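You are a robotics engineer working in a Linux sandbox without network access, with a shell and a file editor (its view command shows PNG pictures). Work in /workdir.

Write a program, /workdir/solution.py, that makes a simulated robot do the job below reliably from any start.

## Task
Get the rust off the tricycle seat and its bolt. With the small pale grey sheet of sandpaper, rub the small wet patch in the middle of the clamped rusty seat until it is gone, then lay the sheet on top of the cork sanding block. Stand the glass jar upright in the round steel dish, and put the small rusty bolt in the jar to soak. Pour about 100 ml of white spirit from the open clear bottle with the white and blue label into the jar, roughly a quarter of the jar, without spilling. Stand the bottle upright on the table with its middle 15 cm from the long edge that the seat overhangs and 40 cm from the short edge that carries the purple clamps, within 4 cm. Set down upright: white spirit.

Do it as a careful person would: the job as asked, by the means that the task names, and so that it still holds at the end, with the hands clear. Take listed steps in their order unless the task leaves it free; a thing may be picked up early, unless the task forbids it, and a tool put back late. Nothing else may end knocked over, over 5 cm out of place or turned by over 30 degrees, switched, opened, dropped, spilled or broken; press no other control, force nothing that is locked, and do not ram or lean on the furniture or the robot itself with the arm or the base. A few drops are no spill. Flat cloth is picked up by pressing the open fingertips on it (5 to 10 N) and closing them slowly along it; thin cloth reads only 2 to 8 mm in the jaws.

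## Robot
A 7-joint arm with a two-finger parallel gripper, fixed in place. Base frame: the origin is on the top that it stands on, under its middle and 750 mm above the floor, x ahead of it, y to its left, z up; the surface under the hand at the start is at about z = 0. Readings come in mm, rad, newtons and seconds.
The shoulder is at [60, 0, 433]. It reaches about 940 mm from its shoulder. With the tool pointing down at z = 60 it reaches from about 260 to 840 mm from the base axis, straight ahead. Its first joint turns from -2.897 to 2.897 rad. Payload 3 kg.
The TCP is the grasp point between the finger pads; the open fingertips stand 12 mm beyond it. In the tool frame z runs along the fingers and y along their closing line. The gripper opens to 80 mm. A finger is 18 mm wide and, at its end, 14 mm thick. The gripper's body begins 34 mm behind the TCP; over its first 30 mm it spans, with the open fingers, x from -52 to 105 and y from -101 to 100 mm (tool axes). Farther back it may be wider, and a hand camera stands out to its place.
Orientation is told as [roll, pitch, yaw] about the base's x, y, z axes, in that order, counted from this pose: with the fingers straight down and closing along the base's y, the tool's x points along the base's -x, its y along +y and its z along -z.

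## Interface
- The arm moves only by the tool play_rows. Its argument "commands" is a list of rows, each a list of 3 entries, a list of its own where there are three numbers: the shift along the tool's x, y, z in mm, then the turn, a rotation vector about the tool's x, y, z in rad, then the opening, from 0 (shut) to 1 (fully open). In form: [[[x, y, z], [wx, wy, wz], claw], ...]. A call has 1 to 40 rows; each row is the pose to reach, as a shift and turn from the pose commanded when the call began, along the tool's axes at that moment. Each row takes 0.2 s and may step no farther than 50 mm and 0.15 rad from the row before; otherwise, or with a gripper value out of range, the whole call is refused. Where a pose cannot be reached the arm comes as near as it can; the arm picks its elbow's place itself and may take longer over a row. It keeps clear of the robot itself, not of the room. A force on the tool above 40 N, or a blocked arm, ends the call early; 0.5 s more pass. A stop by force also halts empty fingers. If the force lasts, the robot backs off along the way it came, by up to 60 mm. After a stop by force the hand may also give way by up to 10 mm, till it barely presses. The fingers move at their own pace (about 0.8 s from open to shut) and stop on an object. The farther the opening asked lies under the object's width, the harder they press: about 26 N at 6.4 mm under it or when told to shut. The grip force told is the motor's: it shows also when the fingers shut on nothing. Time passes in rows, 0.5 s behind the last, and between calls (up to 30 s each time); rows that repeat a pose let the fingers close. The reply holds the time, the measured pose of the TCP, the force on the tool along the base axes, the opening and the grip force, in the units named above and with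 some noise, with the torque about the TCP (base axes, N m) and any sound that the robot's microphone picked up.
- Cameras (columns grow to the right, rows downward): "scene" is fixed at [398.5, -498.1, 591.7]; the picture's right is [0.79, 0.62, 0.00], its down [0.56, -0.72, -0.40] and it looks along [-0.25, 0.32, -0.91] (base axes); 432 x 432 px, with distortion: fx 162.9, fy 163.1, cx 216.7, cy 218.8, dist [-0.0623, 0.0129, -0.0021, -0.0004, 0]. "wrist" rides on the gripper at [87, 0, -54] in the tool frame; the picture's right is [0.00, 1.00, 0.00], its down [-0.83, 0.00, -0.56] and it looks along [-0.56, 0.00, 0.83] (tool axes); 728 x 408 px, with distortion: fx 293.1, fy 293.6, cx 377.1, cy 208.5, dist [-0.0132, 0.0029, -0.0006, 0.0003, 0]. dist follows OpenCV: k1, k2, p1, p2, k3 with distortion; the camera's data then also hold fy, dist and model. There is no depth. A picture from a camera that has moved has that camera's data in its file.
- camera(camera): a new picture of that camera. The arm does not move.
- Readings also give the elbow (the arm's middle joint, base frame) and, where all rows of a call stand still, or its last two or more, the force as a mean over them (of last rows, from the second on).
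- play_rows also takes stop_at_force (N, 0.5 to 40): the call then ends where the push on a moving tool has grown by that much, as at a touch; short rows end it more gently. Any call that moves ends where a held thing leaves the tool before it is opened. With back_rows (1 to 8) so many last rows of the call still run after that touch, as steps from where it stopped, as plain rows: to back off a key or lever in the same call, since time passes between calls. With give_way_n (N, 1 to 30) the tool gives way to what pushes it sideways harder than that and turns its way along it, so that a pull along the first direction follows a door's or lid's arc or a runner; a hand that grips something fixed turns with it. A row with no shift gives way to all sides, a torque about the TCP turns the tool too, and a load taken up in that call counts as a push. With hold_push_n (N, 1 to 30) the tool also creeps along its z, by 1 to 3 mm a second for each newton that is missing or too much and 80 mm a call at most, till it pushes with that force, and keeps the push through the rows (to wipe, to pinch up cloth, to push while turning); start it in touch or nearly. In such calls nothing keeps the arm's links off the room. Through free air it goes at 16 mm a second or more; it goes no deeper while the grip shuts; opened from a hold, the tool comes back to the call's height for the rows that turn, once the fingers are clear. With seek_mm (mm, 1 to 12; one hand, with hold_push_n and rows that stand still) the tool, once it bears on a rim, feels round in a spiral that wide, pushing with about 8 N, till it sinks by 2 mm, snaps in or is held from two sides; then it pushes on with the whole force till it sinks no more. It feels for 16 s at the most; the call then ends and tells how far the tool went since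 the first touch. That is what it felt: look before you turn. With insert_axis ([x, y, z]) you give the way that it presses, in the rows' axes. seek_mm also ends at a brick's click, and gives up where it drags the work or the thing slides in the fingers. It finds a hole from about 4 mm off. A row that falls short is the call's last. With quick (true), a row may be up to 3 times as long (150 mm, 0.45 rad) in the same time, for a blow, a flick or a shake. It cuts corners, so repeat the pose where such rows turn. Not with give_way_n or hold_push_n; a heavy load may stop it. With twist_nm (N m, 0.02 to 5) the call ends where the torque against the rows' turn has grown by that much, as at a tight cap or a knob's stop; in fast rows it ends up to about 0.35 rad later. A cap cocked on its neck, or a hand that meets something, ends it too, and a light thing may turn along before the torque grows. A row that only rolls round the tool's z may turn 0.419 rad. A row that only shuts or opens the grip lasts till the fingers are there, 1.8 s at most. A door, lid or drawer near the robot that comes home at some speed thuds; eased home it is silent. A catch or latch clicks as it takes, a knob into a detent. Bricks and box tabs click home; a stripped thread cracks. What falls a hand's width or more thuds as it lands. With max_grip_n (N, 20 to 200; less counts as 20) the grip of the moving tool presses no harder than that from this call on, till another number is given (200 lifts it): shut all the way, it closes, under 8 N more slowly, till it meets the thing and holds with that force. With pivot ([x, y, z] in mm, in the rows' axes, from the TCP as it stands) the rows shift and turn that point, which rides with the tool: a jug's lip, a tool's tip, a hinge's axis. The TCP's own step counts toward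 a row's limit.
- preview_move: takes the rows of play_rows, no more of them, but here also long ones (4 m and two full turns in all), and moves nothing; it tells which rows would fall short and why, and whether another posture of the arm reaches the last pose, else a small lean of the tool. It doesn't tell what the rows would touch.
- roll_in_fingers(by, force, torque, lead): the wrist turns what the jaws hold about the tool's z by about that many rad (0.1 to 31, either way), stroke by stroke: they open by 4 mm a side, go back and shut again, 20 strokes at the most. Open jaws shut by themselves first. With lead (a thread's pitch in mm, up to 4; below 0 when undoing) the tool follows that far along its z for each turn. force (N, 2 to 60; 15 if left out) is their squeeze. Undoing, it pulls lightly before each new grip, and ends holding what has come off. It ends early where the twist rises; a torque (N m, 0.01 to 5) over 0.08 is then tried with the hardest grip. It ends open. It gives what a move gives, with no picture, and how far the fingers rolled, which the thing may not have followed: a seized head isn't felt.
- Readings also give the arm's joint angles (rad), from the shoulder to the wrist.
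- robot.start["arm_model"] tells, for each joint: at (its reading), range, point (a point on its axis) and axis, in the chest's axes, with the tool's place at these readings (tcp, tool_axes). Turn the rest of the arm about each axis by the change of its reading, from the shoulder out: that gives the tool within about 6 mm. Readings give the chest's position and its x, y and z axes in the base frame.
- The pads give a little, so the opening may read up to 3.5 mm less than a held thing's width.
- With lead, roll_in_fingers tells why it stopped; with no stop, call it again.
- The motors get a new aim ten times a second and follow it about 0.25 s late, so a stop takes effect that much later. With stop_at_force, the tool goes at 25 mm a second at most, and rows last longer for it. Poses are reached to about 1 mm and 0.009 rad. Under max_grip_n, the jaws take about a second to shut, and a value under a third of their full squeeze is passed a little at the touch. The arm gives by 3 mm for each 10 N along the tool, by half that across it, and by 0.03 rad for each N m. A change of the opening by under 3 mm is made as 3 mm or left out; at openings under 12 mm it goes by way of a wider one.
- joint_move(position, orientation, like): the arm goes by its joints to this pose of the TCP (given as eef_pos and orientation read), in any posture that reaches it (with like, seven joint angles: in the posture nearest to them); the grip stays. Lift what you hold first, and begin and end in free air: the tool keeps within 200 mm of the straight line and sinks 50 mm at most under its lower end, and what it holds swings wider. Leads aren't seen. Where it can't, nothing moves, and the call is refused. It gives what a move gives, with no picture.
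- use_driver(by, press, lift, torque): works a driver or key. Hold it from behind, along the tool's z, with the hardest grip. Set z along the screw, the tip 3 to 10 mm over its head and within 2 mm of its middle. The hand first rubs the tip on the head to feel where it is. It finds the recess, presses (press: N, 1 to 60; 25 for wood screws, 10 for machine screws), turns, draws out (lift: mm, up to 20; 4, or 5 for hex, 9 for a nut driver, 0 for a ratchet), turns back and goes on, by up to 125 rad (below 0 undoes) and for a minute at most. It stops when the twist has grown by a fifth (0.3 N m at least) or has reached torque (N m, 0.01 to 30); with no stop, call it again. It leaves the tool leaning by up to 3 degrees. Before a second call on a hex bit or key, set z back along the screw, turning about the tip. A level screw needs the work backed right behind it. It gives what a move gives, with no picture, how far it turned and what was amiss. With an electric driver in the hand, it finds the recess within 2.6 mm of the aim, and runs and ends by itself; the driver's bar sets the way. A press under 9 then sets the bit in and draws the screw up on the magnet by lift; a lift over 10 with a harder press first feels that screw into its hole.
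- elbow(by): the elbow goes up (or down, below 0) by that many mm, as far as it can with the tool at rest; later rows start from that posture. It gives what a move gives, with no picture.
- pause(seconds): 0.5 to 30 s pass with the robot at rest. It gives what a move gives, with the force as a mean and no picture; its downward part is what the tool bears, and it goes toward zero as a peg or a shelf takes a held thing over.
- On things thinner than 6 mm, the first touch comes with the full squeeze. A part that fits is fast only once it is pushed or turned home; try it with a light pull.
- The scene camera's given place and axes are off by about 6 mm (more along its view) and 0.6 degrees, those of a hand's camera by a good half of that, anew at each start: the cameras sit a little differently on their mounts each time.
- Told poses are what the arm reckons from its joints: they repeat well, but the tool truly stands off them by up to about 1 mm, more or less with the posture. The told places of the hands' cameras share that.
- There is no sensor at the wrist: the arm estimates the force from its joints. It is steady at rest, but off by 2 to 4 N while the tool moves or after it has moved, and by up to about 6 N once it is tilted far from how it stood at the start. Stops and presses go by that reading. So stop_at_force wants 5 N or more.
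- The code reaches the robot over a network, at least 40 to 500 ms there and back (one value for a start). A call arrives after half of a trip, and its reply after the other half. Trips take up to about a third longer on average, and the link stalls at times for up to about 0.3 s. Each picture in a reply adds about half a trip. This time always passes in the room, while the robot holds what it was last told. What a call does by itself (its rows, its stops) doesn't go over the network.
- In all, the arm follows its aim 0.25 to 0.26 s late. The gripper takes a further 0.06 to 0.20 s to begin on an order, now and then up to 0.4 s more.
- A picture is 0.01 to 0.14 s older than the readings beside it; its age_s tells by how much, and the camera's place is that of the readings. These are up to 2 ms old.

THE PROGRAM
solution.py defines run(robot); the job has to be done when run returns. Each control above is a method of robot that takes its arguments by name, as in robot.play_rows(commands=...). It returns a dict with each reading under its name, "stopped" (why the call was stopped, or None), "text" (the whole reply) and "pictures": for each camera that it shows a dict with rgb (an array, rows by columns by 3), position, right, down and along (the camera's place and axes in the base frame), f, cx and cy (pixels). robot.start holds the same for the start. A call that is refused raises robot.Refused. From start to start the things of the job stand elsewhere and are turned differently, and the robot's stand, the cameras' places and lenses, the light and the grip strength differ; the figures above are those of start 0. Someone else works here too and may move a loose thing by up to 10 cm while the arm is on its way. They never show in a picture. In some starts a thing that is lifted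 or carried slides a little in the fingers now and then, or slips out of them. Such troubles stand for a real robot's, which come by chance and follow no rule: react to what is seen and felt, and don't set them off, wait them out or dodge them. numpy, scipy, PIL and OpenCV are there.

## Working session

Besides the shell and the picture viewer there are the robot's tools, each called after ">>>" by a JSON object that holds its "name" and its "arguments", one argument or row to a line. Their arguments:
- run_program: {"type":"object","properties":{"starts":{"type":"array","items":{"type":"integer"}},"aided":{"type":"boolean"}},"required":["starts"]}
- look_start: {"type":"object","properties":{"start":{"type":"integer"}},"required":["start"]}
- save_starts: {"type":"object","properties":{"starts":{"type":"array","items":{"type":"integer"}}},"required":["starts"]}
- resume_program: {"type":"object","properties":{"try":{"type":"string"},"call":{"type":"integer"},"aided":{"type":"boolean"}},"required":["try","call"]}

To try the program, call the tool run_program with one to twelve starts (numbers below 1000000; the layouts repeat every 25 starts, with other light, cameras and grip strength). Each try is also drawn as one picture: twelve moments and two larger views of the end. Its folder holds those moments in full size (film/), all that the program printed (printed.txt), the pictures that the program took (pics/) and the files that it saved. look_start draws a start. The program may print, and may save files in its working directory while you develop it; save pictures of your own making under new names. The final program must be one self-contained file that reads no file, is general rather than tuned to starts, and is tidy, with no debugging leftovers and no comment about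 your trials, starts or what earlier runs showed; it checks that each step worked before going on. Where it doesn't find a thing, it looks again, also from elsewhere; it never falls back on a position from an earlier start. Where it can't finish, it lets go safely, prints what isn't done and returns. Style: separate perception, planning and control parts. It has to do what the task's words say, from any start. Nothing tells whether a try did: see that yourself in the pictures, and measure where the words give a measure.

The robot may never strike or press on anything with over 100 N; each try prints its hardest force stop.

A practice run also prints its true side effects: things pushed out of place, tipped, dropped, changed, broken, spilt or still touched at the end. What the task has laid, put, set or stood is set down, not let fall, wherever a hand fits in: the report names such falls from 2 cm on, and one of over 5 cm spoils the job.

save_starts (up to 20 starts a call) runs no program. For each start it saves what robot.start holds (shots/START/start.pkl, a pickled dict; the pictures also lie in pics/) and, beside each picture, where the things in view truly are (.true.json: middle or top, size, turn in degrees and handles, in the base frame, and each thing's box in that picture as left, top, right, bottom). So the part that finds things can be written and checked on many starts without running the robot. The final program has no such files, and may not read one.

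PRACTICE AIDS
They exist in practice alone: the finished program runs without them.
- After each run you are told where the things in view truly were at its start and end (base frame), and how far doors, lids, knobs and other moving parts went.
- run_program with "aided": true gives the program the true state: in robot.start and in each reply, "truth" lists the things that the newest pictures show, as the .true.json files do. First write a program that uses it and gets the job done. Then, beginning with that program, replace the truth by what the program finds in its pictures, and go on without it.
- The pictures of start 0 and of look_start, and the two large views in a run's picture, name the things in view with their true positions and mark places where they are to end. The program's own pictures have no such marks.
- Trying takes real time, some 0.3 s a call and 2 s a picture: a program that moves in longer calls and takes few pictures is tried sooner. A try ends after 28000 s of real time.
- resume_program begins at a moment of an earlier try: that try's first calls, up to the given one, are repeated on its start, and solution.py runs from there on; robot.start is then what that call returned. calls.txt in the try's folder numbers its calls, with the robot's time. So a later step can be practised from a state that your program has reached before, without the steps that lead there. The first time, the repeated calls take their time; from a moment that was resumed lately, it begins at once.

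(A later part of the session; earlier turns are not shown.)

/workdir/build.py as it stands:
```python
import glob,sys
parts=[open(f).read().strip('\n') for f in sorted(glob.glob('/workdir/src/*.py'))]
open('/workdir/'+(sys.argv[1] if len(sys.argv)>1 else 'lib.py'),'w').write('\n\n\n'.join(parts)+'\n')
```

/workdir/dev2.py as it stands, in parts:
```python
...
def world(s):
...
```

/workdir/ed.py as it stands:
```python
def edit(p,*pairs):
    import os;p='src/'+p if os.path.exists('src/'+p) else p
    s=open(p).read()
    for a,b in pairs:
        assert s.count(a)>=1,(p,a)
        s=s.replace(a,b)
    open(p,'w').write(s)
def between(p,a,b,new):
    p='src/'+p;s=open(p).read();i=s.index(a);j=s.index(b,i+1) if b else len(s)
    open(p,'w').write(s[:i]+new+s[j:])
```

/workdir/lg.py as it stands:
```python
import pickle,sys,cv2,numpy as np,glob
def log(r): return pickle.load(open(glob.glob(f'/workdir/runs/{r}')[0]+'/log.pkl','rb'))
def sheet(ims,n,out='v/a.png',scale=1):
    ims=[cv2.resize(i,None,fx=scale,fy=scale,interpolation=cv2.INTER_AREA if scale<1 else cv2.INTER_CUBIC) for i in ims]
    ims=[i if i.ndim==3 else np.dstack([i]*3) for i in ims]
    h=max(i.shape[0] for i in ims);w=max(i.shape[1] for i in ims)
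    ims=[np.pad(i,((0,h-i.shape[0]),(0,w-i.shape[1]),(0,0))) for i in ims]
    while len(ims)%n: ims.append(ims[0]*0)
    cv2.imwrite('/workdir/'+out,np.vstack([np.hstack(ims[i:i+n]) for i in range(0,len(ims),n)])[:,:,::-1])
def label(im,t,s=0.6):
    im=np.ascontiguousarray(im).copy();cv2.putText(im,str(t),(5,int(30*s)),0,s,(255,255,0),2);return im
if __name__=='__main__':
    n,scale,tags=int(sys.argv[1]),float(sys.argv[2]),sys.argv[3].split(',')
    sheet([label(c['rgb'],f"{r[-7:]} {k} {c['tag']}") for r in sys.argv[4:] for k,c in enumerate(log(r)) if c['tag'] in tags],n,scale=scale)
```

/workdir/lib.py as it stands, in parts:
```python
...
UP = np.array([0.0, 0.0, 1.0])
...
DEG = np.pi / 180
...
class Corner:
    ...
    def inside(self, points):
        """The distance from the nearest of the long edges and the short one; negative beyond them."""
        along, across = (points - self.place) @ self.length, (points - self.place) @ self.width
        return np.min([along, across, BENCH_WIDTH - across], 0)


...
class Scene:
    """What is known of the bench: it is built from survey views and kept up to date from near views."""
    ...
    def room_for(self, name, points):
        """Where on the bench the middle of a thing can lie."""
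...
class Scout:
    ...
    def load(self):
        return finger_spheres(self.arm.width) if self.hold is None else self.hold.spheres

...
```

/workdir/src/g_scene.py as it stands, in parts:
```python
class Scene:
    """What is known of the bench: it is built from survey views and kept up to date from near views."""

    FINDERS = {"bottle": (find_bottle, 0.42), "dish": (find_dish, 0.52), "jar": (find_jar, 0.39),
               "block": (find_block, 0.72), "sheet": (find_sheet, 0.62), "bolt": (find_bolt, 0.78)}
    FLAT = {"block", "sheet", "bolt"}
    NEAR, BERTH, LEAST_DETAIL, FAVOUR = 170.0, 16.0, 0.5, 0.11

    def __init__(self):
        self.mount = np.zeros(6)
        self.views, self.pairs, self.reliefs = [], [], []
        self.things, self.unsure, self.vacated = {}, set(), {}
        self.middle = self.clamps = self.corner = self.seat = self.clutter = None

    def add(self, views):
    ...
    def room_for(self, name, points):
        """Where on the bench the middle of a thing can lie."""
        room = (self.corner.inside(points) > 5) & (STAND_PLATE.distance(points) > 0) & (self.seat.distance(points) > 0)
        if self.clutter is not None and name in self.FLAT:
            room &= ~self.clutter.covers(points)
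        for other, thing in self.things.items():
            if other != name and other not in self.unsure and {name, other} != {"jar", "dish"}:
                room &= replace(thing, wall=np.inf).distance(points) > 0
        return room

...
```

```bash
cd /workdir && cat src/c_view.py src/d_find.py
```

```text
class View:
    """A picture of the wrist camera, with the place and axes that the camera had."""

    def __init__(self, picture, hand_place, hand_axes, opening):
        self.rgb = np.asarray(picture["rgb"], np.float32)
        self.focal = np.array([picture["f"], picture.get("fy", picture["f"])])
        self.centre = np.array([picture["cx"], picture["cy"]])
        self.distortion = picture.get("dist", [0.0] * 5)
        self.told_place = np.array(picture["position"], float)
        self.told_axes = Rotation.from_matrix(np.array([picture[k] for k in ("right", "down", "along")]).T).as_matrix()
        self.hand_place, self.hand_axes = hand_place, hand_axes
        self.correct(np.zeros(6))
        self.free = np.ones(self.rgb.shape[:2], np.float32)
        for side in (-1, 1):
            self.hide(self.at_hand([(x * half, side * (opening / 2 + y), z) for x in (-1, 1)
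                                    for half, z, thick in ((13, TIP + 3, 19), (18, -30, 40)) for y in (-4, thick)]))

    def mounted(self, mount):
        """Place and axes of a camera that sits off its told mount by a shift and a turn."""
        return (self.told_place + self.told_axes @ mount[:3],
                self.told_axes @ Rotation.from_rotvec(mount[3:]).as_matrix())

    def correct(self, mount):
        self.place, self.axes = self.mounted(mount)

    def project(self, points):
        """Pixel columns and rows; far off the picture for points that the camera cannot see."""
        local = (points - self.place) @ self.axes
        x, y = np.moveaxis(local[..., :2] / np.maximum(local[..., 2:], 1e-3), -1, 0).clip(-3, 3)
        k1, k2, p1, p2, _ = self.distortion
        square = x * x + y * y
        gain = 1 + k1 * square + k2 * square ** 2
        bent = np.stack([x * gain + 2 * p1 * x * y + p2 * (square + 2 * x * x),
                         y * gain + 2 * p2 * x * y + p1 * (square + 2 * y * y)], -1)
        return np.where(local[..., 2:] > 1, bent * self.focal + self.centre, -1000.0)

    def at_hand(self, points):
        """Points in tool axes, turned into the base frame."""
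        return self.hand_place + np.asarray(points) @ self.hand_axes.T

    def placed(self, bottle):
        """A bottle's pose, turned from tool axes into the base frame."""
        return BottlePose(self.at_hand(bottle.middle), bottle.axis @ self.hand_axes.T)

    def hide(self, corners):
        """Leaves out the part of the picture that a body covers."""
        pixels = self.project(corners)
        pixels = pixels[pixels[:, 0] > -999]
        if len(pixels):
            cv2.fillConvexPoly(self.free, cv2.convexHull(pixels.astype(np.int32)), 0.0)

    def past(self, solids):
        """The same view without the parts that some round things cover."""
        view = copy.copy(self)
        view.free = self.free.copy()
        for solid in solids:
            view.hide(at_height(solid.place, 0) + cylinder(solid.radius + 3, (solid.place[2], min(solid.top, LABEL_TOP))))
        return view

    def sample(self, image, points):
        """The image's values where the points appear."""
        pixels = self.project(points).astype(np.float32)
        rows = pixels.reshape(-1, pixels.shape[-2], 2)
        values = cv2.remap(image, rows[..., 0], rows[..., 1], cv2.INTER_LINEAR, borderMode=cv2.BORDER_REPLICATE)
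        return values.reshape(points.shape[:-1] + image.shape[2:])

    def sees(self, points):
        """Whether the points are in the picture, and hidden neither by the fingers nor by the robot's plate."""
        pixels = self.project(points)
        inside = ((pixels > 1) & (pixels < np.array(self.rgb.shape[1::-1]) - 2)).all(-1)
        return inside & (self.sample(self.free, points) > 0.99) & ~behind_plate(self.place, points)

    def sharpness(self, points):
        """Pixels for each mm across the line of sight."""
        return self.focal[0] / np.maximum((points - self.place) @ self.axes[:, 2], 1)

    @cached_property
    def shade(self):
        """Logarithm of the brightness: contrasts in it do not depend on the light."""
        return np.log(self.rgb.mean(2) + 8)

    @cached_property
    def tint(self):
        """Red against green and blue against green, as logarithms."""
        logs = np.log(cv2.GaussianBlur(self.rgb, (0, 0), 0.8) + 8)
        return logs[..., [0, 2]] - logs[..., 1:2]


def behind_plate(eye, points):
    low, high = (PLATE_CORNERS - eye)[:, None] / ((points - eye).reshape(-1, 3) + 1e-9)
    enter, leave = np.minimum(low, high).max(1), np.maximum(low, high).min(1)
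    return ((enter < leave) & (enter > 0) & (enter < 1)).reshape(points.shape[:-1])


class Grid:
    """Square cells on a level plane round a middle; rows run along x and columns along y."""

    def __init__(self, middle, half, cell):
        count = int(np.ceil(half / cell))
        steps = np.arange(-count, count + 1) * cell
        self.cell, self.shape = cell, (len(steps), len(steps))
        self.corner = np.asarray(middle[:2], float) + steps[0]
        self.xy = np.asarray(middle[:2], float) + np.stack(np.meshgrid(steps, steps, indexing="ij"), -1)

    def at(self, z):
        return np.dstack([self.xy, np.full(self.shape, float(z))])

    def index(self, points):
        """Rows and columns of the cells that hold the points, or of the nearest at the border."""
        cells = np.rint((points[..., :2] - self.corner) / self.cell).astype(int).clip(0, self.shape[0] - 1)
        return cells[..., 0], cells[..., 1]

    def best(self, score):
        cell = np.unravel_index(np.argmax(score), self.shape)
        return at_height(self.xy[cell], 0), float(score[cell])


def blur(image, sigma):
    return cv2.GaussianBlur(np.asarray(image, np.float32), (0, 0), sigma)


def grain(image, sigma):
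    """Fine detail of even contrast, as bytes."""
    detail = blur(image, 0.7) - blur(image, sigma)
    detail /= np.sqrt(blur(detail ** 2, 2 * sigma)) + 0.008
    return np.clip(128 + 50 * detail, 0, 255).astype(np.uint8)


def find_mount(views, grid):
    """How the camera sits off its told mount: so that the marks on the bench agree between the views."""
    ground = grid.at(0)
    plans = [grain(view.sample(view.shade, ground), 4) for view in views]
    clear = [ndimage.binary_erosion(view.sees(ground) & (np.linalg.norm(ground - view.place, axis=2) < 750),
                                    iterations=10) for view in views]
    matches = []
    for i, j in itertools.combinations(range(len(views)), 2):
        marks = cv2.goodFeaturesToTrack(plans[i], 150, 0.05, 12, mask=(clear[i] & clear[j]).astype(np.uint8),
                                        blockSize=9)
        if marks is None:
            continue
        found, kept, error = cv2.calcOpticalFlowPyrLK(plans[i], plans[j], marks, None, winSize=(21, 21), maxLevel=2)
        kept = (kept[:, 0] > 0) & (error[:, 0] < 22) & (np.abs(found - marks).max((1, 2)) * grid.cell < 20)
        spots = [np.c_[grid.corner + cells[kept, 0, ::-1] * grid.cell, np.zeros(kept.sum())] for cells in (marks, found)]
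        matches.append([(views[k], (spot - views[k].place) @ views[k].axes) for k, spot in zip((i, j), spots)])

    def on_bench(view, rays, mount):
        place, axes = view.mounted(mount)
        rays = rays @ axes.T
        return place[:2] - rays[:, :2] * place[2] / rays[:, 2:]

    def misfit(mount):
        gaps = [(on_bench(*first, mount) - on_bench(*second, mount)).ravel() for first, second in matches]
        return np.concatenate(gaps + [mount / MOUNT_PLAY])

    mount = np.zeros(6)
    for tolerance in (3.0, 0.6):
        mount = least_squares(misfit, mount, loss="cauchy", f_scale=tolerance, x_scale=MOUNT_PLAY).x
    return mount


class Relief:
    """The heights of the surfaces that two views from side by side show."""

    SHIFTS = 128

    def __init__(self, first, second):
        if (second.place - first.place) @ first.axes[:, 0] < 0:
            first, second = second, first
        base = second.place - first.place
        down = unit(np.cross(first.axes[:, 2] + second.axes[:, 2], base))
        self.place, self.axes = first.place, np.array([unit(base), down, np.cross(unit(base), down)]).T
        self.focal, self.centre = first.focal[0], first.centre + [self.SHIFTS, 0]
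        pixels = np.dstack(np.meshgrid(np.arange(first.rgb.shape[1] + self.SHIFTS), np.arange(first.rgb.shape[0])))
        rays = np.dstack([(pixels - self.centre) / self.focal, np.ones(pixels.shape[:2])]) @ self.axes.T
        images = [grain(view.sample(view.shade, view.place + 150 * rays), 3) for view in (first, second)]
        matcher = cv2.StereoSGBM_create(0, self.SHIFTS, 7, P1=400, P2=3200, disp12MaxDiff=1, preFilterCap=63,
                                        uniquenessRatio=12, speckleWindowSize=120, speckleRange=1)
        shift = matcher.compute(*images) / 16
        points = first.place + rays * (self.focal * np.linalg.norm(base) / np.maximum(shift, 1))[..., None]
        known = (shift > 2) & (rays[..., 2] < -0.1) & first.sees(points) & second.sees(points)
        self.image = np.pad(np.where(known, points[..., 2], np.nan), 1, constant_values=np.nan)

    def heights(self, points):
        """The height of what is seen in the direction of each point; NaN where that is not known."""
        local = (points - self.place) @ self.axes
        pixels = local[..., :2] / np.maximum(local[..., 2:], 1e-3) * self.focal + self.centre + 1.5
        columns, rows = np.moveaxis(pixels.clip(0, np.array(self.image.shape[::-1]) - 1).astype(int), -1, 0)
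        return self.image[rows, columns]
def filtered(image, kernel):
    return cv2.filter2D(np.asarray(image, np.float32), -1, kernel.astype(np.float32), borderType=cv2.BORDER_CONSTANT)


class Overhead:
    """What some views show on level planes, as maps over a grid, and how well shapes fit there."""

    def __init__(self, views, grid, reliefs=()):
        self.views, self.grid, self.reliefs = views, grid, reliefs
        self.allowed, self.favour = np.ones(grid.shape, bool), 0.0
        self.maps = {}

    def best(self, score):
        """The allowed place with the highest score, and that score."""
        return self.grid.best(np.where(self.allowed, score + self.favour, -1))

    @cached_property
    def detail(self):
        """The most pixels for each mm that a view has of the bench's top."""
        ground = self.grid.at(0)
        return np.max([view.sees(ground) * view.sharpness(ground) for view in self.views], 0)

    def level(self, z, tolerance=10.0):
        """Near 1 where stereo finds a surface at this height, near -1 where it finds another, else 0."""
        if (z, tolerance) not in self.maps:
            points = self.grid.at(z)
            gaps = np.array([np.abs(relief.heights(points) - z) for relief in self.reliefs]).reshape(-1, *self.grid.shape)
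            agree, differ = (gaps <= tolerance).sum(0), (gaps > tolerance).sum(0)
            self.maps[z, tolerance] = (agree - differ) / (agree + differ + 0.5)
        return self.maps[z, tolerance]

    def doubt(self, z, region):
        """How firmly stereo denies a surface at this height over the region."""
        return np.maximum(-filtered(self.level(z), region / region.sum()), 0)

    def fused(self, z, measure):
        """The views' weighted mean of a measure on the plane z, and where that plane is seen."""
        if (z, measure) not in self.maps:
            points = self.grid.at(z)
            total, weight = 0.0, np.full(self.grid.shape, 1e-9)
            for view in self.views:
                steepness = (view.place[2] - z) / np.linalg.norm(points - view.place, axis=2)
                share = view.sees(points) * (steepness > 0.2) * steepness * view.sharpness(points) ** 2
                if share.any():
                    total, weight = total + share * measure(view, points, self.grid.cell), weight + share
            self.maps[z, measure] = total / weight, weight > 1e-6
        return self.maps[z, measure]

    def distances(self, radius, half=(0.0, 0.0), yaw=0.0, rim=25.0):
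        """A stencil of distances from the outline of a circle or rectangle."""
        stencil = Grid(np.zeros(2), radius + np.hypot(*half) + rim, self.grid.cell)
        return Solid(np.zeros(2), radius, np.inf, half, yaw).distance(stencil.at(0))

    def outline(self, z, distances):
        """For each cell, from 0 to 1: how much of the outline shows as edges, if its middle lies there."""
        edges, seen = self.fused(z, edge_directions)
        band = np.exp(-0.5 * (distances / max(self.grid.cell, 1.0)) ** 2)
        along_x, along_y = np.gradient(distances, self.grid.cell)
        normals = band * (along_x + 1j * along_y) ** 2 / band.sum()
        agreement = filtered(edges.real, normals.real) + filtered(edges.imag, normals.imag)
        return agreement / np.maximum(filtered(seen, band / band.sum()), 0.7)

    def mean(self, z, measure, region):
        values, seen = self.fused(z, measure)
        usual = np.median(values[seen]) if seen.any() else 0.0
        return usual + filtered((values - usual) * seen, region) / np.maximum(filtered(seen, region), 0.3 * region.sum())

    def contrast(self, z, measure, distances, side=True):
        """How much a measure inside the outline exceeds that next to it."""
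        return self.mean(z, measure, distances < -1) - self.mean(z, measure, (distances > 2) & (distances < 12) & side)

    def circles(self, heights_and_radii):
        return np.mean([self.outline(z, self.distances(r, rim=8)) for z, r in heights_and_radii], 0)

    def best_turned(self, score):
        """Place, yaw and score of the best fit of a shape that may be turned any way."""
        def fits(yaws):
            return max(((*self.best(score(yaw)), yaw) for yaw in yaws), key=lambda fit: fit[1])
        place, best, yaw = fits(fits(around(48)[:24])[2] + np.arange(-4, 5) * DEG)
        return place, yaw, best


def edge_directions(view, points, cell):
    """Edges as complex numbers with twice their normal's angle; strong and faint ones count alike."""
    layers = blur(view.sample(np.dstack([view.shade, 1.5 * view.tint]), points), 0.7)
    along_x, along_y = np.gradient(layers, axis=(0, 1))
    slopes = (along_x + 1j * along_y) / np.minimum(view.sharpness(points) * cell, 1.5)[..., None]
    return (slopes ** 2).sum(2) / ((np.abs(slopes) ** 2).sum(2) + 0.03 ** 2)


def brightness(view, points, cell):
    return view.sample(view.shade, points)


def greyness(view, points, cell):
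    """Blue against red: low on wood, rust and cork."""
    return view.sample(view.tint, points) @ [-1.0, 1.0]


def redness(view, points, cell):
    return view.sample(view.tint, points)[..., 0]


def purple(view, points, cell):
    red, blue = np.moveaxis(view.sample(view.tint, points), -1, 0)
    return (red > 0.15) & (blue > 0.06) & (red > blue - 0.1)


def speckle(view, points, cell):
    """Fine detail that runs in no direction."""
    return np.minimum(np.sqrt(view.sample(cv2.cornerMinEigenVal(view.shade, 5), points)), 0.05)


def mottle(view, points, cell):
    """Changes of greyness that run in no direction, from 0 to 1."""
    along_x, along_y = np.gradient(blur(greyness(view, points, cell), 1.2 / cell), cell)
    xx, xy, yy = (blur(product, 4 / cell) for product in (along_x ** 2, along_x * along_y, along_y ** 2))
    return np.minimum(np.sqrt((xx + yy - np.hypot(xx - yy, 2 * xy)).clip(0)) / 0.014, 1)


def spot_darkness(view, points, cell):
    shade = view.sample(view.shade, points)
    size = int(16 / cell) | 1
    surround = cv2.morphologyEx(blur(shade, 1 / cell), cv2.MORPH_CLOSE,
                                cv2.getStructuringElement(cv2.MORPH_ELLIPSE, (size, size)))
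    return np.minimum(surround - shade, 0.7)


def find_jar(overhead, foot=0.0):
    rim, bands = (overhead.circles([(foot + z, radius) for z, radius in rings]) for rings in (JAR_RIM, JAR_BANDS))
    place, score = overhead.best(0.6 * rim + 0.4 * bands)
    return Solid(at_height(place, foot), JAR_RADIUS, foot + JAR_HEIGHT), score


def find_dish(overhead):
    rim = overhead.circles([(DISH_HEIGHT, DISH_RADIUS)])
    steel = overhead.contrast(DISH_HEIGHT, greyness, overhead.distances(DISH_RADIUS))
    place, score = overhead.best(rim + 0.3 * np.clip(steel, 0, 0.5))
    return Solid(place, DISH_RADIUS, DISH_HEIGHT, wall=5.0), score


def find_bottle(overhead):
    label = overhead.circles([(LABEL_TOP, BOTTLE_RADIUS + 0.5)])
    ring = overhead.distances(RING_RADIUS - 1.5)
    red = overhead.mean(RING_HEIGHT, redness, np.abs(ring) < 2) - overhead.mean(RING_HEIGHT, redness, ring < -5)
    neck = overhead.circles([(RING_HEIGHT, RING_RADIUS), (BOTTLE_HEIGHT, BOTTLE_NECK - 0.5)])
    place, score = overhead.best(0.5 * label + 0.4 * neck + 0.3 * np.minimum(red, 0.5))
    return Solid(place, BOTTLE_RADIUS, BOTTLE_HEIGHT), score


def find_block(overhead):
    half, top = np.array(BLOCK_SIZE[:2]) / 2, BLOCK_SIZE[2]

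    def score(yaw):
        shape = overhead.distances(0, half, yaw)
        return (overhead.outline(top, shape) + 20 * overhead.contrast(top, speckle, shape)
                - overhead.doubt(top, shape < 0))
    place, yaw, best = overhead.best_turned(score)
    return Solid(place, 0.0, top, half, yaw), best


def find_sheet(overhead, foot=0.0):
    half = np.array(SHEET_SIZE) / 2

    def score(yaw):
        shape = overhead.distances(0, half, yaw)
        along_x, along_y = np.gradient(shape)
        sides = np.rint((np.arctan2(along_y, along_x) - yaw) / (np.pi / 2)) % 4
        grey = np.sort([overhead.contrast(foot, greyness, shape, sides == side) for side in range(4)], 0)[:2].mean(0)
        dark = np.maximum(-overhead.contrast(foot, brightness, shape) - 0.25, 0)
        plain = np.maximum(0.7 - overhead.mean(foot, mottle, shape < 0), 0)
        flaws = dark + plain + overhead.mean(foot, purple, shape < 0) + overhead.doubt(foot, shape < 0)
        return overhead.outline(foot, shape) + 2.5 * np.minimum(grey, 0.15) - flaws
    place, yaw, best = overhead.best_turned(score)
    return Solid(at_height(place, foot), 0.0, foot + 1, half, yaw), best


def correlation(image, template, window):
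    """How well the template, within a window, explains the image round each cell; faint likenesses count less."""
    window = window / window.sum()
    template = template - (template * window).sum()
    spread = filtered(image ** 2, window) - filtered(image, window) ** 2
    return filtered(image, template * window) / np.sqrt((template ** 2 * window).sum() * (spread.clip(0) + 0.08 ** 2))


def backdrop(image):
    """The image without its small spots; the edges of large stains stay."""
    levels = np.rint((image - image.min()) * 80).clip(0, 255).astype(np.uint8)
    return cv2.medianBlur(levels, 41) / 80 + image.min()


def bolt_likeness(view, middles, axes):
    """For each axis, from head to tip, and each of some middles close together: how like a bolt it looks there."""
    cell, middle = 0.7, middles.mean((0, 1))
    across = np.linalg.svd((middle - view.place)[None])[2][1:]
    plane, stencil = Grid(np.zeros(2), 40, cell), Grid(np.zeros(2), 24, cell).xy
    dark, red = (measure(view, middle + plane.xy @ across, cell) for measure in (brightness, redness))
    image = np.minimum((backdrop(dark) - dark).clip(0) + np.abs(2 * red - backdrop(2 * red)), 0.9)
    cells = np.moveaxis(((middles - middle) @ across.T - plane.corner) / cell, -1, 0)
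    scores = []
    for axis in axes @ across.T:
        spheres = [(-12.5, 5.4)] + [(offset, 3.0) for offset in np.linspace(-10, 13, 12)]
        outside = np.min([np.linalg.norm(stencil - offset * axis, axis=2) - radius for offset, radius in spheres], 0)
        template = blur(outside < 0, max(0.8 / view.sharpness(middle) / cell, 0.7))
        scores.append(ndimage.map_coordinates(correlation(image, template, outside < 6), cells, order=1))
    return np.array(scores)


def fit_bolt(overhead, near, lying):
    grid = Grid(near, 13, 0.7)
    middles, axes = (grid.at(4.0), heading(around(24))) if lying else (grid.at(BOLT_HEIGHT / 2), UP[None])
    middle = middles.mean((0, 1))
    views = [view for view in overhead.views if view.sees(middle + cylinder(7, [0])).all()]
    views = sorted(views, key=lambda view: np.linalg.norm(view.place - middle))[:10]
    if not views:
        return None, -1.0
    scores = np.sort([bolt_likeness(view, middles, axes) for view in views], 0)[-4:].mean(0)
    axis = axes[scores.max((1, 2)).argmax()]
    place, score = grid.best(scores.max(0))
    if lying:
        return Solid(place, 6.0, 10.0, (BOLT_HEIGHT / 2 - 6, 0.0), float(bearing(axis))), score - 0.05
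    return Solid(place, 6.0, BOLT_HEIGHT), score


def find_bolt(overhead):
    """Tries the bolt's silhouette, standing and lying, on the darkest small spots."""
    disc, fits = overhead.distances(3.0, rim=3) <= 0, []
    doubt = overhead.doubt(0.0, overhead.distances(25.0) < 0)
    for lying, heights, count in ((False, (2.0, 11.0, 20.0), 20), (True, (4.0,), 8)):
        dark = np.mean([overhead.mean(z, spot_darkness, disc) for z in heights], 0) - doubt
        for _ in range(count):
            near, _ = overhead.best(dark)
            fits.append(fit_bolt(overhead, near, lying))
            dark[np.linalg.norm(overhead.grid.xy - near[:2], axis=2) < 15] = -1
    bolt, score = max(fits, key=lambda fit: fit[1])
    return bolt or Solid(near, 6.0, BOLT_HEIGHT), score
```

```bash
cd /workdir && export OMP_NUM_THREADS=1 OPENBLAS_NUM_THREADS=1 && python - <<'E'
from ed import *
edit('g_scene.py',('''{name, other} != {"jar", "dish"}:''','''{name, other} not in self.STACKS:'''),
('''    FLAT = {"block", "sheet", "bolt"}
''','''    FLAT, STACKS = {"block", "sheet", "bolt"}, [{"jar", "dish"}, {"sheet", "block"}]
'''))
E
python build.py; cat dv.sh; cat tsv.py; cat crops.py; ./dv.sh 053_start175 130 | head -60
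```

```text
#!/bin/bash
# dv.sh RUN : short digest of dev logs
for d in /workdir/runs/$1*; do echo "=== ${d##*/}"; uniq $d/dev.txt | awk '/^middle/{next} /^build/{b=$0;next} /^== survey/{sub(/goal.*mount \[[^]]*\]/,"",b);print b} /^== .* True/{next} /jump ok/{next} /check_jar way/{next} /^MB/{next} /^  left/{next} /^  touch/{if($2>-3&&$2<4.5)next} /^  plan/{for(i=1;i<=NF;i++)if($i=="mark"&&$(i+1)>0.0)next} /^held/{if($2==h)next;h=$2} / look .* err /{if($NF<3.6&&$2=="look"&&$4!="None")next} {print}' | sed 's/true (array/true/;s/  */ /g' | cut -c1-${2:-150}; done
"""tsv.py runs : rebuild the scene from logged survey views and compare with truth"""
from bolts import *
from dev2 import world
import sys,time,lib
from multiprocessing import Pool
NAMES=dict(jar='glass jar',dish='steel parts dish',bottle='white spirit bottle',block='sanding block',sheet='sandpaper',bolt='rusty bolt')
def one(run):
    S=int(run.split('start')[-1]);W,yaw,th,_=world(S);sc=Scene();truth={};group=[]
    L=[pickle.load(open(f,'rb')) for f in sorted(glob.glob(run+'/log/*.pkl'))] or pickle.load(open(run+'/log.pkl','rb'))
    for c in L:
        if c['tag'].startswith('survey') or c['tag'] in('pan','sta','stb'):
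            truth.update({t['name']:t for t in c['truth'] or []});v=View(c,c['tcp'],c['axes'],c['width'])
            if group and np.linalg.norm(v.place-group[-1].place)>70: sc.add(group);group=[]
            group.append(v)
    sc.add(group);sc.middle=W(-460,0,0);out=[];fits=[];ff=lib.fit_bolt
    def g(*a): r=ff(*a);fits.append(r);return r
    lib.fit_bolt=g;scores={}
    for n,(f,e) in list(Scene.FINDERS.items()):
        def h(*a,f=f,n=n): r=f(*a);scores[n]=r[1];return r
        Scene.FINDERS[n]=(h,e)
    t=time.time();ok=sc.build()
    for n,v in sc.things.items():
        out.append(f"{n} {scores[n]:.2f}"+(f"/{apart(truth[NAMES[n]]['centre'],v.place):.0f}" if NAMES[n] in truth else ''))
    false=max([x[1] for x in fits if x[0] and apart(x[0].place,sc.things['bolt'].place)>20]+[0])
    return f"{run[5:]} {ok} {time.time()-t:.0f}s "+' '.join(out)+f" top {sc.things['bolt'].top} next {false:.2f}"
if __name__=='__main__':
    with Pool(2,maxtasksperchild=1) as p:
        for o in p.imap(one,[r for a in sys.argv[1:] for r in sorted(glob.glob(f'runs/{a}'))]): print(o,flush=True)
"""crops.py run x y z [half] : crops round a base point in all logged pictures"""
import sys,pickle,glob
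from lib import *
from lg import sheet,label
run=glob.glob(f'runs/{sys.argv[1]}*')[0];p=np.array([[float(a) for a in sys.argv[2:5]]]);h=int(sys.argv[5]) if len(sys.argv)>5 else 40;ims=[]
for f in sorted(glob.glob(run+'/log/*.pkl')):
    c=pickle.load(open(f,'rb'));v=View(c,c['tcp'],c['axes'],c['width']);v.correct(c['mount'])
    if v.sees(p).any():
        x,y=v.project(p)[0];im=cv2.resize(cv2.getRectSubPix(np.asarray(c['rgb'],np.uint8),(2*h,2*h),(x,y)),(160,160),interpolation=cv2.INTER_CUBIC)
        ims.append(label(im,f"{f[-7:-4]} {np.linalg.norm(v.place-p):.0f}",0.45))
sheet(ims[:24],8,scale=1)
=== 053_start175
build True 77s [0.55, 0.84, 0.26, 1.13, 0.76, 0.92] ['0.6', '1.6', '1129.5', '0.3', '1.4', '1.3'] {'jar'}
 choose raised NoWay('there is no clear way for the arm') in clear_doubts/locate/look_from/go
 plan views_along way0 J mark -1.00 lean 0 0s
 plan look_from way1 mark -0.30 lean 14 1s
#38 look jar None [0.28, 0.27] 
 choose raised NoWay('there is no clear way for the arm') in clear_doubts/locate/look_from/go
 plan look_from way2 J mark -0.85 lean 28 1s
#39 look jar None [0.25, 0.25, 0.27] 
#40 look jar None [0.25, 0.35, 0.3] 
#41 look jar None [0.2, 0.25] 
#42 look jar None [0.18, 0.36, 0.22] 
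#43 patch [-619.3 240.3] 1098 0.43
held sheet w 2.0 grip 26.0 t 270.6
#45 rest 0.33 [-620.9 238.6]
 choose raised NoWay('there is no clear way for the arm') in clear_doubts/locate/look_from/go
#58 look jar None [0.25, 0.19] 
 choose raised NoWay('there is no clear way for the arm') in clear_doubts/locate/look_from/go
 plan look_from way2 mark -0.76 lean 42 0s
#59 look jar None [0.33, 0.31, 0.28, 0.27, 0.33, 0.15] 
 choose raised NoWay('there is no clear way for the arm') in clear_doubts/locate/look_from/go
 choose raised NoWay('there is no clear way for the arm') in lay_sheet/approach/go
 choose raised NoWay('there is no clear way for the arm') in clear_doubts/locate/look_from/go
 choose raised NoWay('there is no clear way for the arm') in clear_doubts/locate/places_to_search/tour/views_along/go
 choose raised NoWay('there is no clear way for the arm') in clear_doubts/locate/look_from/go
 plan look_from way2 mark -1.72 lean 42 0s
#60 look block [-445.8 137.2 0. ] [0.24, 0.93] err 4.1
#62 look block None [0.53] 
#63 look block None [0.61] 
#64 look block None [0.55] 
 plan views_along way0 J mark -0.91 lean 0 0s
#77 look block None [0.46, 0.51] 
 choose raised NoWay('there is no clear way for the arm') in lay_sheet/see/locate/look_from/go
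 plan look_from way2 J mark -0.77 lean 28 1s
#78 look block None [0.3, 0.09, -0.03, 0.54] 
#79 look block None [-0.07, 0.47] 
== lay_sheet False t 490.1
```

```bash
cd /workdir && export OMP_NUM_THREADS=1 OPENBLAS_NUM_THREADS=1 && python crops.py 053_start175 332 158 50 70; ls runs/053_start175; ls v | head -30
```

```text
before_lay_sheet.pkl
before_let_go.pkl
before_rub_patch.pkl
before_survey.pkl
calls.txt
dev.txt
film
film.png
log
noway.pkl
pics
printed.txt
solution.py
a.png
b.png
boltc.pkl
bolts.pkl
lack4.pkl
last0.pkl
last1.pkl
last10.pkl
last100.pkl
last104.pkl
last11.pkl
last112.pkl
last12.pkl
last123.pkl
last13.pkl
last14.pkl
last15.pkl
last16.pkl
last17.pkl
last18.pkl
last19.pkl
last2.pkl
last20.pkl
last21.pkl
last22.pkl
last23.pkl
last24.pkl
last3.pkl
last4.pkl
last5.pkl
```

View /workdir/v/a.png

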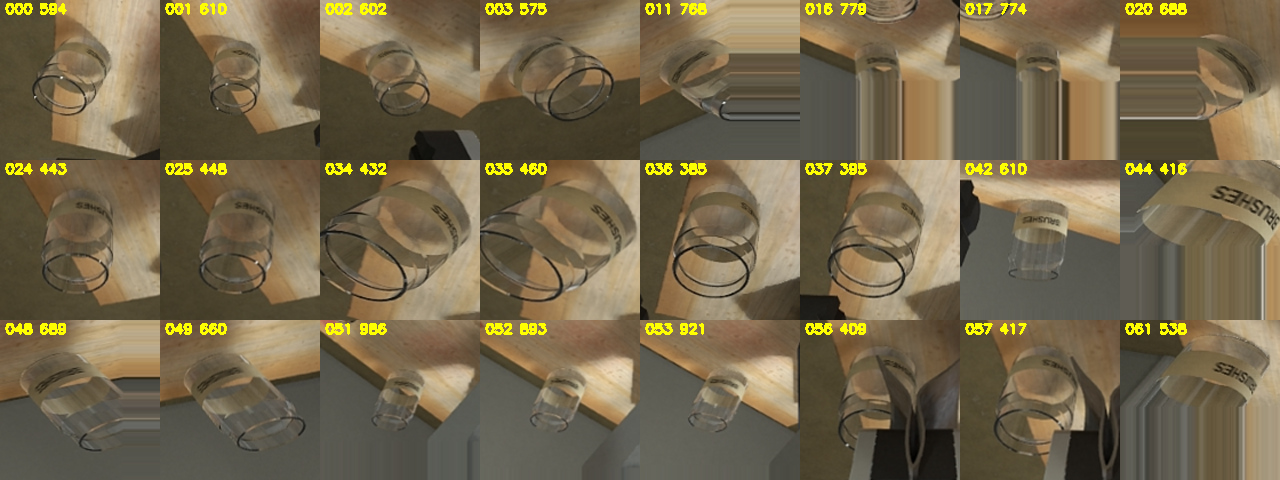

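```bash
cd /workdir && export OMP_NUM_THREADS=1 OPENBLAS_NUM_THREADS=1 && head -5 runs/053_start175/dev.txt; python - <<'E'
import pickle,sys
from lib import *
from dev2 import world
st=pickle.load(open('runs/053_start175/before_rub_patch.pkl','rb'));sc=Scene();vars(sc).update(st['scene'])
W,yaw,th,fx=world(175);B=Rotation.from_rotvec(UP*yaw).as_matrix();b=lambda p:((np.asarray(p)[:3]-W(0,0,0))@B)
p=np.array([332.,158,0]);print(sc.middle,b(sc.middle),b(p),sc.corner.inside(p),sc.room_for('jar',p[None]),sc.things,b(np.zeros(3)))
E
cat dev2.py | head -40; sed -n 1,80p src/e_room.py
```

```text
middle [-264.6  205.3    0. ] [0.71, 0.39]
build True 50s goal [-319.7  121.4] seat [-630.2  241.6] mount [ 2.9  1.5  3.7 -0.3  0.2 -0.2] [0.61, 0.85, 0.25, 1.09, 0.78, 0.93] ['0.6', '1.6', '701.7', '0.3', '1.4', '1.3'] {'jar'}
  jump ok off 86 sink 85 len 211 dq 0.03
  jump ok off 16 sink 0 len 175 dq 0.02
build True 77s goal [-319.7  121.4] seat [-632.8  242.4] mount [ 2.8  1.2  3.8 -0.3  0.3 -0.3] [0.55, 0.84, 0.26, 1.13, 0.76, 0.92] ['0.6', '1.6', '1129.5', '0.3', '1.4', '1.3'] {'jar'}
[ 375.1 -453.2    0. ] [-264.57  205.27    0.  ] [-666.27 -257.39    0.  ] 53.376511473245564 [ True] {'bottle': Solid(place=array([ 367.6, -418.2,    0. ]), radius=38.0, top=243.0, half=(0.0, 0.0), yaw=0.0, wall=inf), 'dish': Solid(place=array([ 157.6, -243.2,    0. ]), radius=75.0, top=42.0, half=(0.0, 0.0), yaw=0.0, wall=5.0), 'jar': Solid(place=array([-117.4, -878.2,    0. ]), radius=43.0, top=100.0, half=(0.0, 0.0), yaw=0.0, wall=inf), 'block': Solid(place=array([ 455.1, -280.7,    0. ]), radius=0.0, top=30.0, half=array([55., 31.]), yaw=np.float64(1.0995574287564276), wall=inf), 'sheet': Solid(place=array([ 355.1, -183.2,    0. ]), radius=0.0, top=1.0, half=array([42.5, 19. ]), yaw=np.float64(1.012290966156711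), wall=inf), 'bolt': Solid(place=array([  70.1, -160.7,    0. ]), radius=6.0, top=29.0, half=(0.0, 0.0), yaw=0.0, wall=inf)} [-319.79 -380.42    0.  ]
import sys,os;sys.path.insert(0,'/workdir')
from lib import *
np.set_printoptions(precision=2,suppress=True,linewidth=200)
import pickle
def world(s):
    cwd=os.getcwd();os.chdir('/workdir')
    import tab2;th=tab2.truth(s%25);o,R,yaw,a=tab2.frame(th);os.chdir(cwd)
    yaw*=DEG;B=Rotation.from_rotvec(UP*yaw).as_matrix();o=at_height(o,0)
    W=lambda *p:o+B@np.array(p,float)
    g=lambda n:at_height(th[n]['centre'],0)
    things=dict(jar=Solid(g('glass jar'),43,100),dish=Solid(g('steel parts dish'),75,42,wall=5),bottle=Solid(g('white spirit bottle'),38,243),
      block=Solid(g('sanding block'),0,30,(55,31),th['sanding block']['yaw']*DEG))
    if 'rusty bolt' in th: things['bolt']=Solid(g('rusty bolt'),6,29)
    fixed=[Solid(W(-617,265,0),90,16),Solid(W(-720,90,0),0,58,(40,15),yaw),Solid(W(-720,250,0),0,58,(40,15),yaw),Solid(W(-25,-50,0),0,240,(100,45),yaw),Solid(W(-40,135,0),0,265,(100,45),yaw),Solid(W(100,100,0),0,250,(100,200),yaw)]
    return W,yaw,things,fixed
def say(a,tag=''):
    r=a.reading
    extra={k:v for k,v in r.items() if k not in ('stopped','text','clock','eef_pos','orientation','force','moment','gripper_width','grip_force','joint angles','elbow',"joints allow a turn about the tool's z of",'chest position','chest axes','truth','pictures','arm_model')}
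    print(tag,'t',r['clock'],r['eef_pos'],'F',r['force'],'M',r['moment'],'w',r['gripper_width'],r['grip_force'],(r['stopped'] or '')[:60],{k:v for k,v in extra.items() if not k.startswith('stop')} or '')
def kin_of(s): return Kinematics(pickle.load(open(f'/workdir/shots/{s}/start.pkl','rb')))

def jar_spot(dish):
    spots=[dish+heading(a)*r for r in (0,6,12,17) for a in around(12)]
    return max(spots,key=lambda p:min(STAND_PLATE.distance(p),JAR_RADIUS+20)+0.3*min(apart(p,ARM_TRUNK.place),260)-0.2*apart(p,dish))+UP*14
def sheet_of(W,yaw): return Solid(W(-440,0,1),0,1,(42,19),yaw+13*DEG)
@dataclass
class Corner:
    """The bench's corner by the seat; length and width point along its edges, into the top."""
    place: np.ndarray
    length: np.ndarray
    width: np.ndarray

    def spot(self, from_long_edge, from_short_edge):
        return self.place + self.width * from_long_edge + self.length * from_short_edge

    def inside(self, points):
        """The distance from the nearest of the long edges and the short one; negative beyond them."""
        along, across = (points - self.place) @ self.length, (points - self.place) @ self.width
        return np.min([along, across, BENCH_WIDTH - across], 0)


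def find_clamps(overhead):
    share = overhead.mean(CLAMP_TOP - 10, purple, overhead.distances(10.0) < 0)
    place, score = overhead.grid.best(share)
    near = (np.linalg.norm(overhead.grid.xy - place[:2], axis=2) < 220) & (share > 0.4 * score)
    if not near.any():
        return place, 0.0
    cells = overhead.grid.xy[near]
    return at_height((cells.min(0) + cells.max(0)) / 2, 0), score


def find_corner(overhead, clamps):
    """Two square lines next to the clamps, with the top on one side of them and depth on the other."""
    edges, top = overhead.fused(0.0, edge_directions)[0], overhead.level(0.0, 60.0)
    offsets, bins = overhead.grid.at(0) - clamps, np.arange(-330.5, 331)

    def profile(values, yaw, cells):
        sums = np.histogram(offsets[cells] @ heading(yaw), bins, weights=values[cells])[0]
        return ndimage.gaussian_filter1d(sums, overhead.grid.cell) * overhead.grid.cell ** 2

    def lines(yaw, cells):
        return profile((edges * np.exp(-2j * yaw)).real, yaw, cells)

    def edge(inward, onward, farthest):
        along = offsets @ heading(onward)
        strip = (along > 100) & (along < 500)
        step = ndimage.correlate1d(profile(top, inward, strip), np.r_[-np.ones(60), np.ones(60)] / 120)
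        score = np.sqrt(lines(inward, strip).clip(0) * step.clip(0)) / 400 * (np.abs(bins[1:]) < farthest)
        return score.max(), heading(inward) * (bins[score.argmax()] + 0.5)

    def fit(length, width):
        (short, start), (long, side) = edge(length, width, 50), edge(width, length, 260)
        return Corner(clamps + start + side, heading(length), heading(width)), min(short, long) + 0.2 * max(short, long)

    strong = np.abs(edges) > 0.4
    square = max(around(720)[:180], key=lambda yaw: lines(yaw, strong).max() + lines(yaw + np.pi / 2, strong).max())
    return max((fit(yaw, yaw + hand * np.pi / 2) for yaw in square + around(4) for hand in (1, -1)), key=lambda f: f[1])


def find_seat(overhead, clamps):
    """The middle of the raised plate next to the clamps; the score is its share of a seat's area."""
    grid = overhead.grid
    raised_cells = blur(overhead.level(SEAT_TOP, 8.0) - overhead.level(0.0, 8.0), 8 / grid.cell) > 0.05
    raised_cells &= np.linalg.norm(grid.xy - clamps[:2], axis=2) < 260
    body = ndimage.binary_opening(ndimage.binary_fill_holes(raised_cells), overhead.distances(30.0, rim=0) < 0)
    labels, count = ndimage.label(body)
    if not count:
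        return clamps, 0.0
    cells = grid.xy[labels == 1 + np.argmax(np.bincount(labels.ravel())[1:])]
    return at_height(cells.mean(0), SEAT_TOP), len(cells) * grid.cell ** 2 / SEAT_AREA


def wet_look(view, points, cell):
    """A film of liquid veils the rust in grey, and does not darken it."""
    return greyness(view, points, cell) + 0.3 * view.sample(view.shade, points)


class Patch:
    """The greyest spot near the middle of the seat, and how much of it is still wet in later views."""

    PLAIN = 0.25

    def __init__(self, view, near):
        overhead = Overhead([view], Grid(near, 80, 1.0))
        self.grid, shape = overhead.grid, overhead.distances(PATCH_RADIUS)
```

```bash
cd /workdir && export OMP_NUM_THREADS=1 OPENBLAS_NUM_THREADS=1 && python - <<'E'
from lib import *
from dev2 import world
for s in range(25):
    W,yaw,th,fx=world(s);B=Rotation.from_rotvec(UP*yaw).as_matrix();b=lambda p:((np.asarray(p)[:3]-W(0,0,0))@B)[:2].round().astype(int).tolist()
    print(s,'robot',b(np.zeros(3)),int(yaw/DEG),{k:b(v.place) for k,v in th.items()})
E
grep -h "^middle" runs/05*/dev.txt | cut -c1-60; sed -n 80,141p src/e_room.py
```

```text
0 robot [-320, -380] -135 {'jar': [-666, -257], 'dish': [-258, -98], 'bottle': [-284, 175], 'block': [-443, 140]}
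1 robot [-170, -380] -135 {'jar': [-534, -221], 'dish': [-318, -176], 'bottle': [-324, 141], 'block': [-450, 106], 'bolt': [-335, 61]}
2 robot [30, -380] -90 {'jar': [-591, -232], 'dish': [-343, -248], 'bottle': [-282, 92], 'block': [-435, 124]}
3 robot [-470, -380] -45 {'jar': [-630, -105], 'dish': [-260, -202], 'bottle': [-270, 186], 'block': [-450, 206], 'bolt': [-420, -38]}
4 robot [-370, -380] -45 {'jar': [-535, -131], 'dish': [-189, -209], 'bottle': [-374, 144], 'block': [-260, 225], 'bolt': [-420, 49]}
5 robot [-270, -380] -135 {'jar': [-643, -29], 'dish': [-278, -131], 'bottle': [-320, 116], 'block': [-463, 115]}
6 robot [-570, -380] -45 {'jar': [-627, -21], 'dish': [-317, -158], 'bottle': [-253, 127], 'block': [-442, 192], 'bolt': [-485, -51]}
7 robot [-570, -380] -45 {'jar': [-668, -28], 'dish': [-311, -218], 'bottle': [-240, 100], 'block': [-300, 225]}
8 robot [-170, -380] -90 {'jar': [-490, -217], 'dish': [-316, -169], 'bottle': [-338, -22], 'block': [-457, 149], 'bolt': [-430, 58]}
9 robot [-220, -380] -135 {'jar': [-649, -250], 'dish': [-297, -110], 'bottle': [-243, 76], 'block': [-464, 95], 'bolt': [-456, -66]}
10 robot [-570, -380] -90 {'jar': [-570, -26], 'dish': [-315, -211], 'bottle': [-236, 6], 'block': [-428, 206], 'bolt': [-488, 81]}
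11 robot [-220, -380] -135 {'jar': [-543, -111], 'dish': [-314, -147], 'bottle': [-205, 191], 'block': [-433, 180], 'bolt': [-333, -23]}
12 robot [-370, -380] -90 {'jar': [-645, -273], 'dish': [-167, -212], 'bottle': [-207, 118], 'block': [-426, 90], 'bolt': [-399, -118]}
13 robot [-170, -380] -135 {'jar': [-603, -185], 'dish': [-411, -243], 'bottle': [-267, 228], 'block': [-419, 222], 'bolt': [-500, -135]}
14 robot [-270, -380] -135 {'jar': [-596, -308], 'dish': [-267, -144], 'bottle': [-288, 81], 'block': [-444, 211], 'bolt': [-440, -54]}
15 robot [-70, -380] -90 {'jar': [-351, -227], 'dish': [-266, -61], 'bottle': [-294, 160], 'block': [-443, 120]}
16 robot [-170, -380] -90 {'jar': [-652, -187], 'dish': [-453, -190], 'bottle': [-282, 199], 'block': [-446, 203], 'bolt': [-484, 58]}
17 robot [-320, -380] -135 {'jar': [-535, -91], 'dish': [-269, -123], 'bottle': [-279, 131], 'block': [-453, 140], 'bolt': [-380, 42]}
18 robot [-170, -380] -90 {'jar': [-600, -113], 'dish': [-339, -193], 'bottle': [-280, 153], 'block': [-429, 228], 'bolt': [-378, -57]}
19 robot [-170, -380] -90 {'jar': [-470, -274], 'dish': [-273, -68], 'bottle': [-243, 130], 'block': [-429, 121]}
20 robot [-270, -380] -135 {'jar': [-646, -223], 'dish': [-306, -147], 'bottle': [-253, 221], 'block': [-418, 105], 'bolt': [-478, -119]}
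21 robot [-570, -380] -45 {'jar': [-428, -95], 'dish': [-198, -246], 'bottle': [-215, 182], 'block': [-443, 122]}
22 robot [-170, -380] -90 {'jar': [-591, -246], 'dish': [-420, -183], 'bottle': [-242, 211], 'block': [-461, 218]}
23 robot [-270, -380] -135 {'jar': [-516, -108], 'dish': [-316, -140], 'bottle': [-229, 35], 'block': [-409, 180], 'bolt': [-496, -15]}
24 robot [-220, -380] -180 {'jar': [-670, -288], 'dish': [-270, -31], 'bottle': [-278, 154], 'block': [-424, 124]}
middle [-266.2  203.4    0. ] [0.66, 0.39]
middle [-480.2  -17.3    0. ] [0.78, 0.36]
middle [-442.3   86.9    0. ] [0.79, 0.45]
middle [-507.6   21.1    0. ] [0.77, 0.52]
middle [-425.2   74.4    0. ] [0.71, 0.45]
middle [-466.     7.9    0. ] [0.77, 0.49]
middle [-430.2   83.9    0. ] [0.75, 0.45]
middle [-531.5  -46.3    0. ] [0.73, 0.32]
middle [-482.8   50.2    0. ] [0.81, 0.42]
middle [-409.7  117.     0. ] [0.64, 0.44]
middle [-274.1   51.2    0. ] [0.65, 0.41]
middle [-478.4   14.9    0. ] [0.79, 0.42]
middle [-495.1  -60.8    0. ] [0.74, 0.41]
middle [-264.6  205.3    0. ] [0.71, 0.39]
middle [-438.4  -25.4    0. ] [0.77, 0.48]
        self.grid, shape = overhead.grid, overhead.distances(PATCH_RADIUS)
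        stands_out = (overhead.mean(SEAT_TOP + 1, wet_look, shape < -3)
                      - overhead.mean(SEAT_TOP + 1, wet_look, (shape > 6) & (shape < 18)))
        overhead.allowed = np.linalg.norm(self.grid.xy - near[:2], axis=2) < 40
        place, self.contrast = overhead.best(stands_out)
        look = blur(overhead.fused(SEAT_TOP + 1, wet_look)[0], 1.5)
        radii = np.linalg.norm(self.grid.xy - place[:2], axis=2)
        cells = (look > np.median(look[radii < 10]) - 0.45 * self.contrast) & (radii < 2 * PATCH_RADIUS)
        self.cells = ndimage.binary_opening(cells, overhead.distances(5.0, rim=0) < 0) | (radii < 5)
        self.place = at_height(self.grid.xy[self.cells].mean(0), SEAT_TOP)

    def rest(self, view):
        """The share of the patch that is still wet, and the middle of that."""
        look, seen = Overhead([view], self.grid).fused(SEAT_TOP + 1, wet_look)
        ring = ndimage.binary_dilation(self.cells, iterations=15) & ~self.cells & seen
        if not ring.any():
            return 1.0, self.place
        wet = self.cells & ((blur(look, 1.5) > np.median(look[ring]) + 0.5 * self.contrast) | ~seen)
        return wet.sum() / self.cells.sum(), at_height(self.grid.xy[wet].mean(0), SEAT_TOP) if wet.any() else self.place


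class Clutter:
    """Whatever else stands on the bench: the room that stereo shows to be taken, or does not show to be free."""

    CELL = 10.0
    IGNORED = 35.0
    top = 300.0

    def __init__(self, reliefs, middle, corner, known):
        self.grid = Grid(middle, 720, self.CELL)
        levels = np.arange(self.IGNORED, self.top, self.CELL)
        points = np.stack([self.grid.at(z) for z in levels], 2)
        hits, passes = np.zeros((2, *points.shape[:3]))
        for relief in reliefs:
            under = levels - relief.heights(points)
            hits += np.abs(under) <= self.CELL
            passes += under > self.CELL
        ground = self.grid.at(0)
        bare = blur(Overhead([], self.grid, reliefs).level(0.0, 20.0), 1.0) > 0.25
        unseen = (hits + passes == 0) & (~bare & (corner.inside(ground) > 0))[..., None]
        taken = (hits > passes) | ndimage.binary_opening(unseen, np.ones((3, 3, 3)))
        for solid in known:
            taken[replace(solid, wall=np.inf).distance(ground) < 30] = False
        groups = ndimage.label(taken)[0]
        taken &= np.isin(groups, groups[..., 0]) & (np.bincount(groups.ravel()) >= 25)[groups]
        self.raise_to((taken * levels).max(2))

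    def raise_to(self, tops):
        columns = tops[..., None] >= np.arange(self.IGNORED, self.top + 150, self.CELL)
        self.tops, self.room = tops, ndimage.distance_transform_edt(~columns, self.CELL) - self.CELL / 2

    def covers(self, points):
        return self.distance(points * [1, 1, 0] + UP * self.IGNORED) < -1

    def give_up(self, thing):
        """Frees the place of a thing that was taken for clutter."""
        near = replace(thing, wall=np.inf).distance(self.grid.at(0)) < 30
        self.raise_to(np.where(near, 0, self.tops))

    def distance(self, points):
        cells = (points - np.r_[self.grid.corner, self.IGNORED]) / self.CELL
        return ndimage.map_coordinates(self.room, cells.reshape(-1, 3).T, order=1, mode="nearest").reshape(cells.shape[:-1])
```

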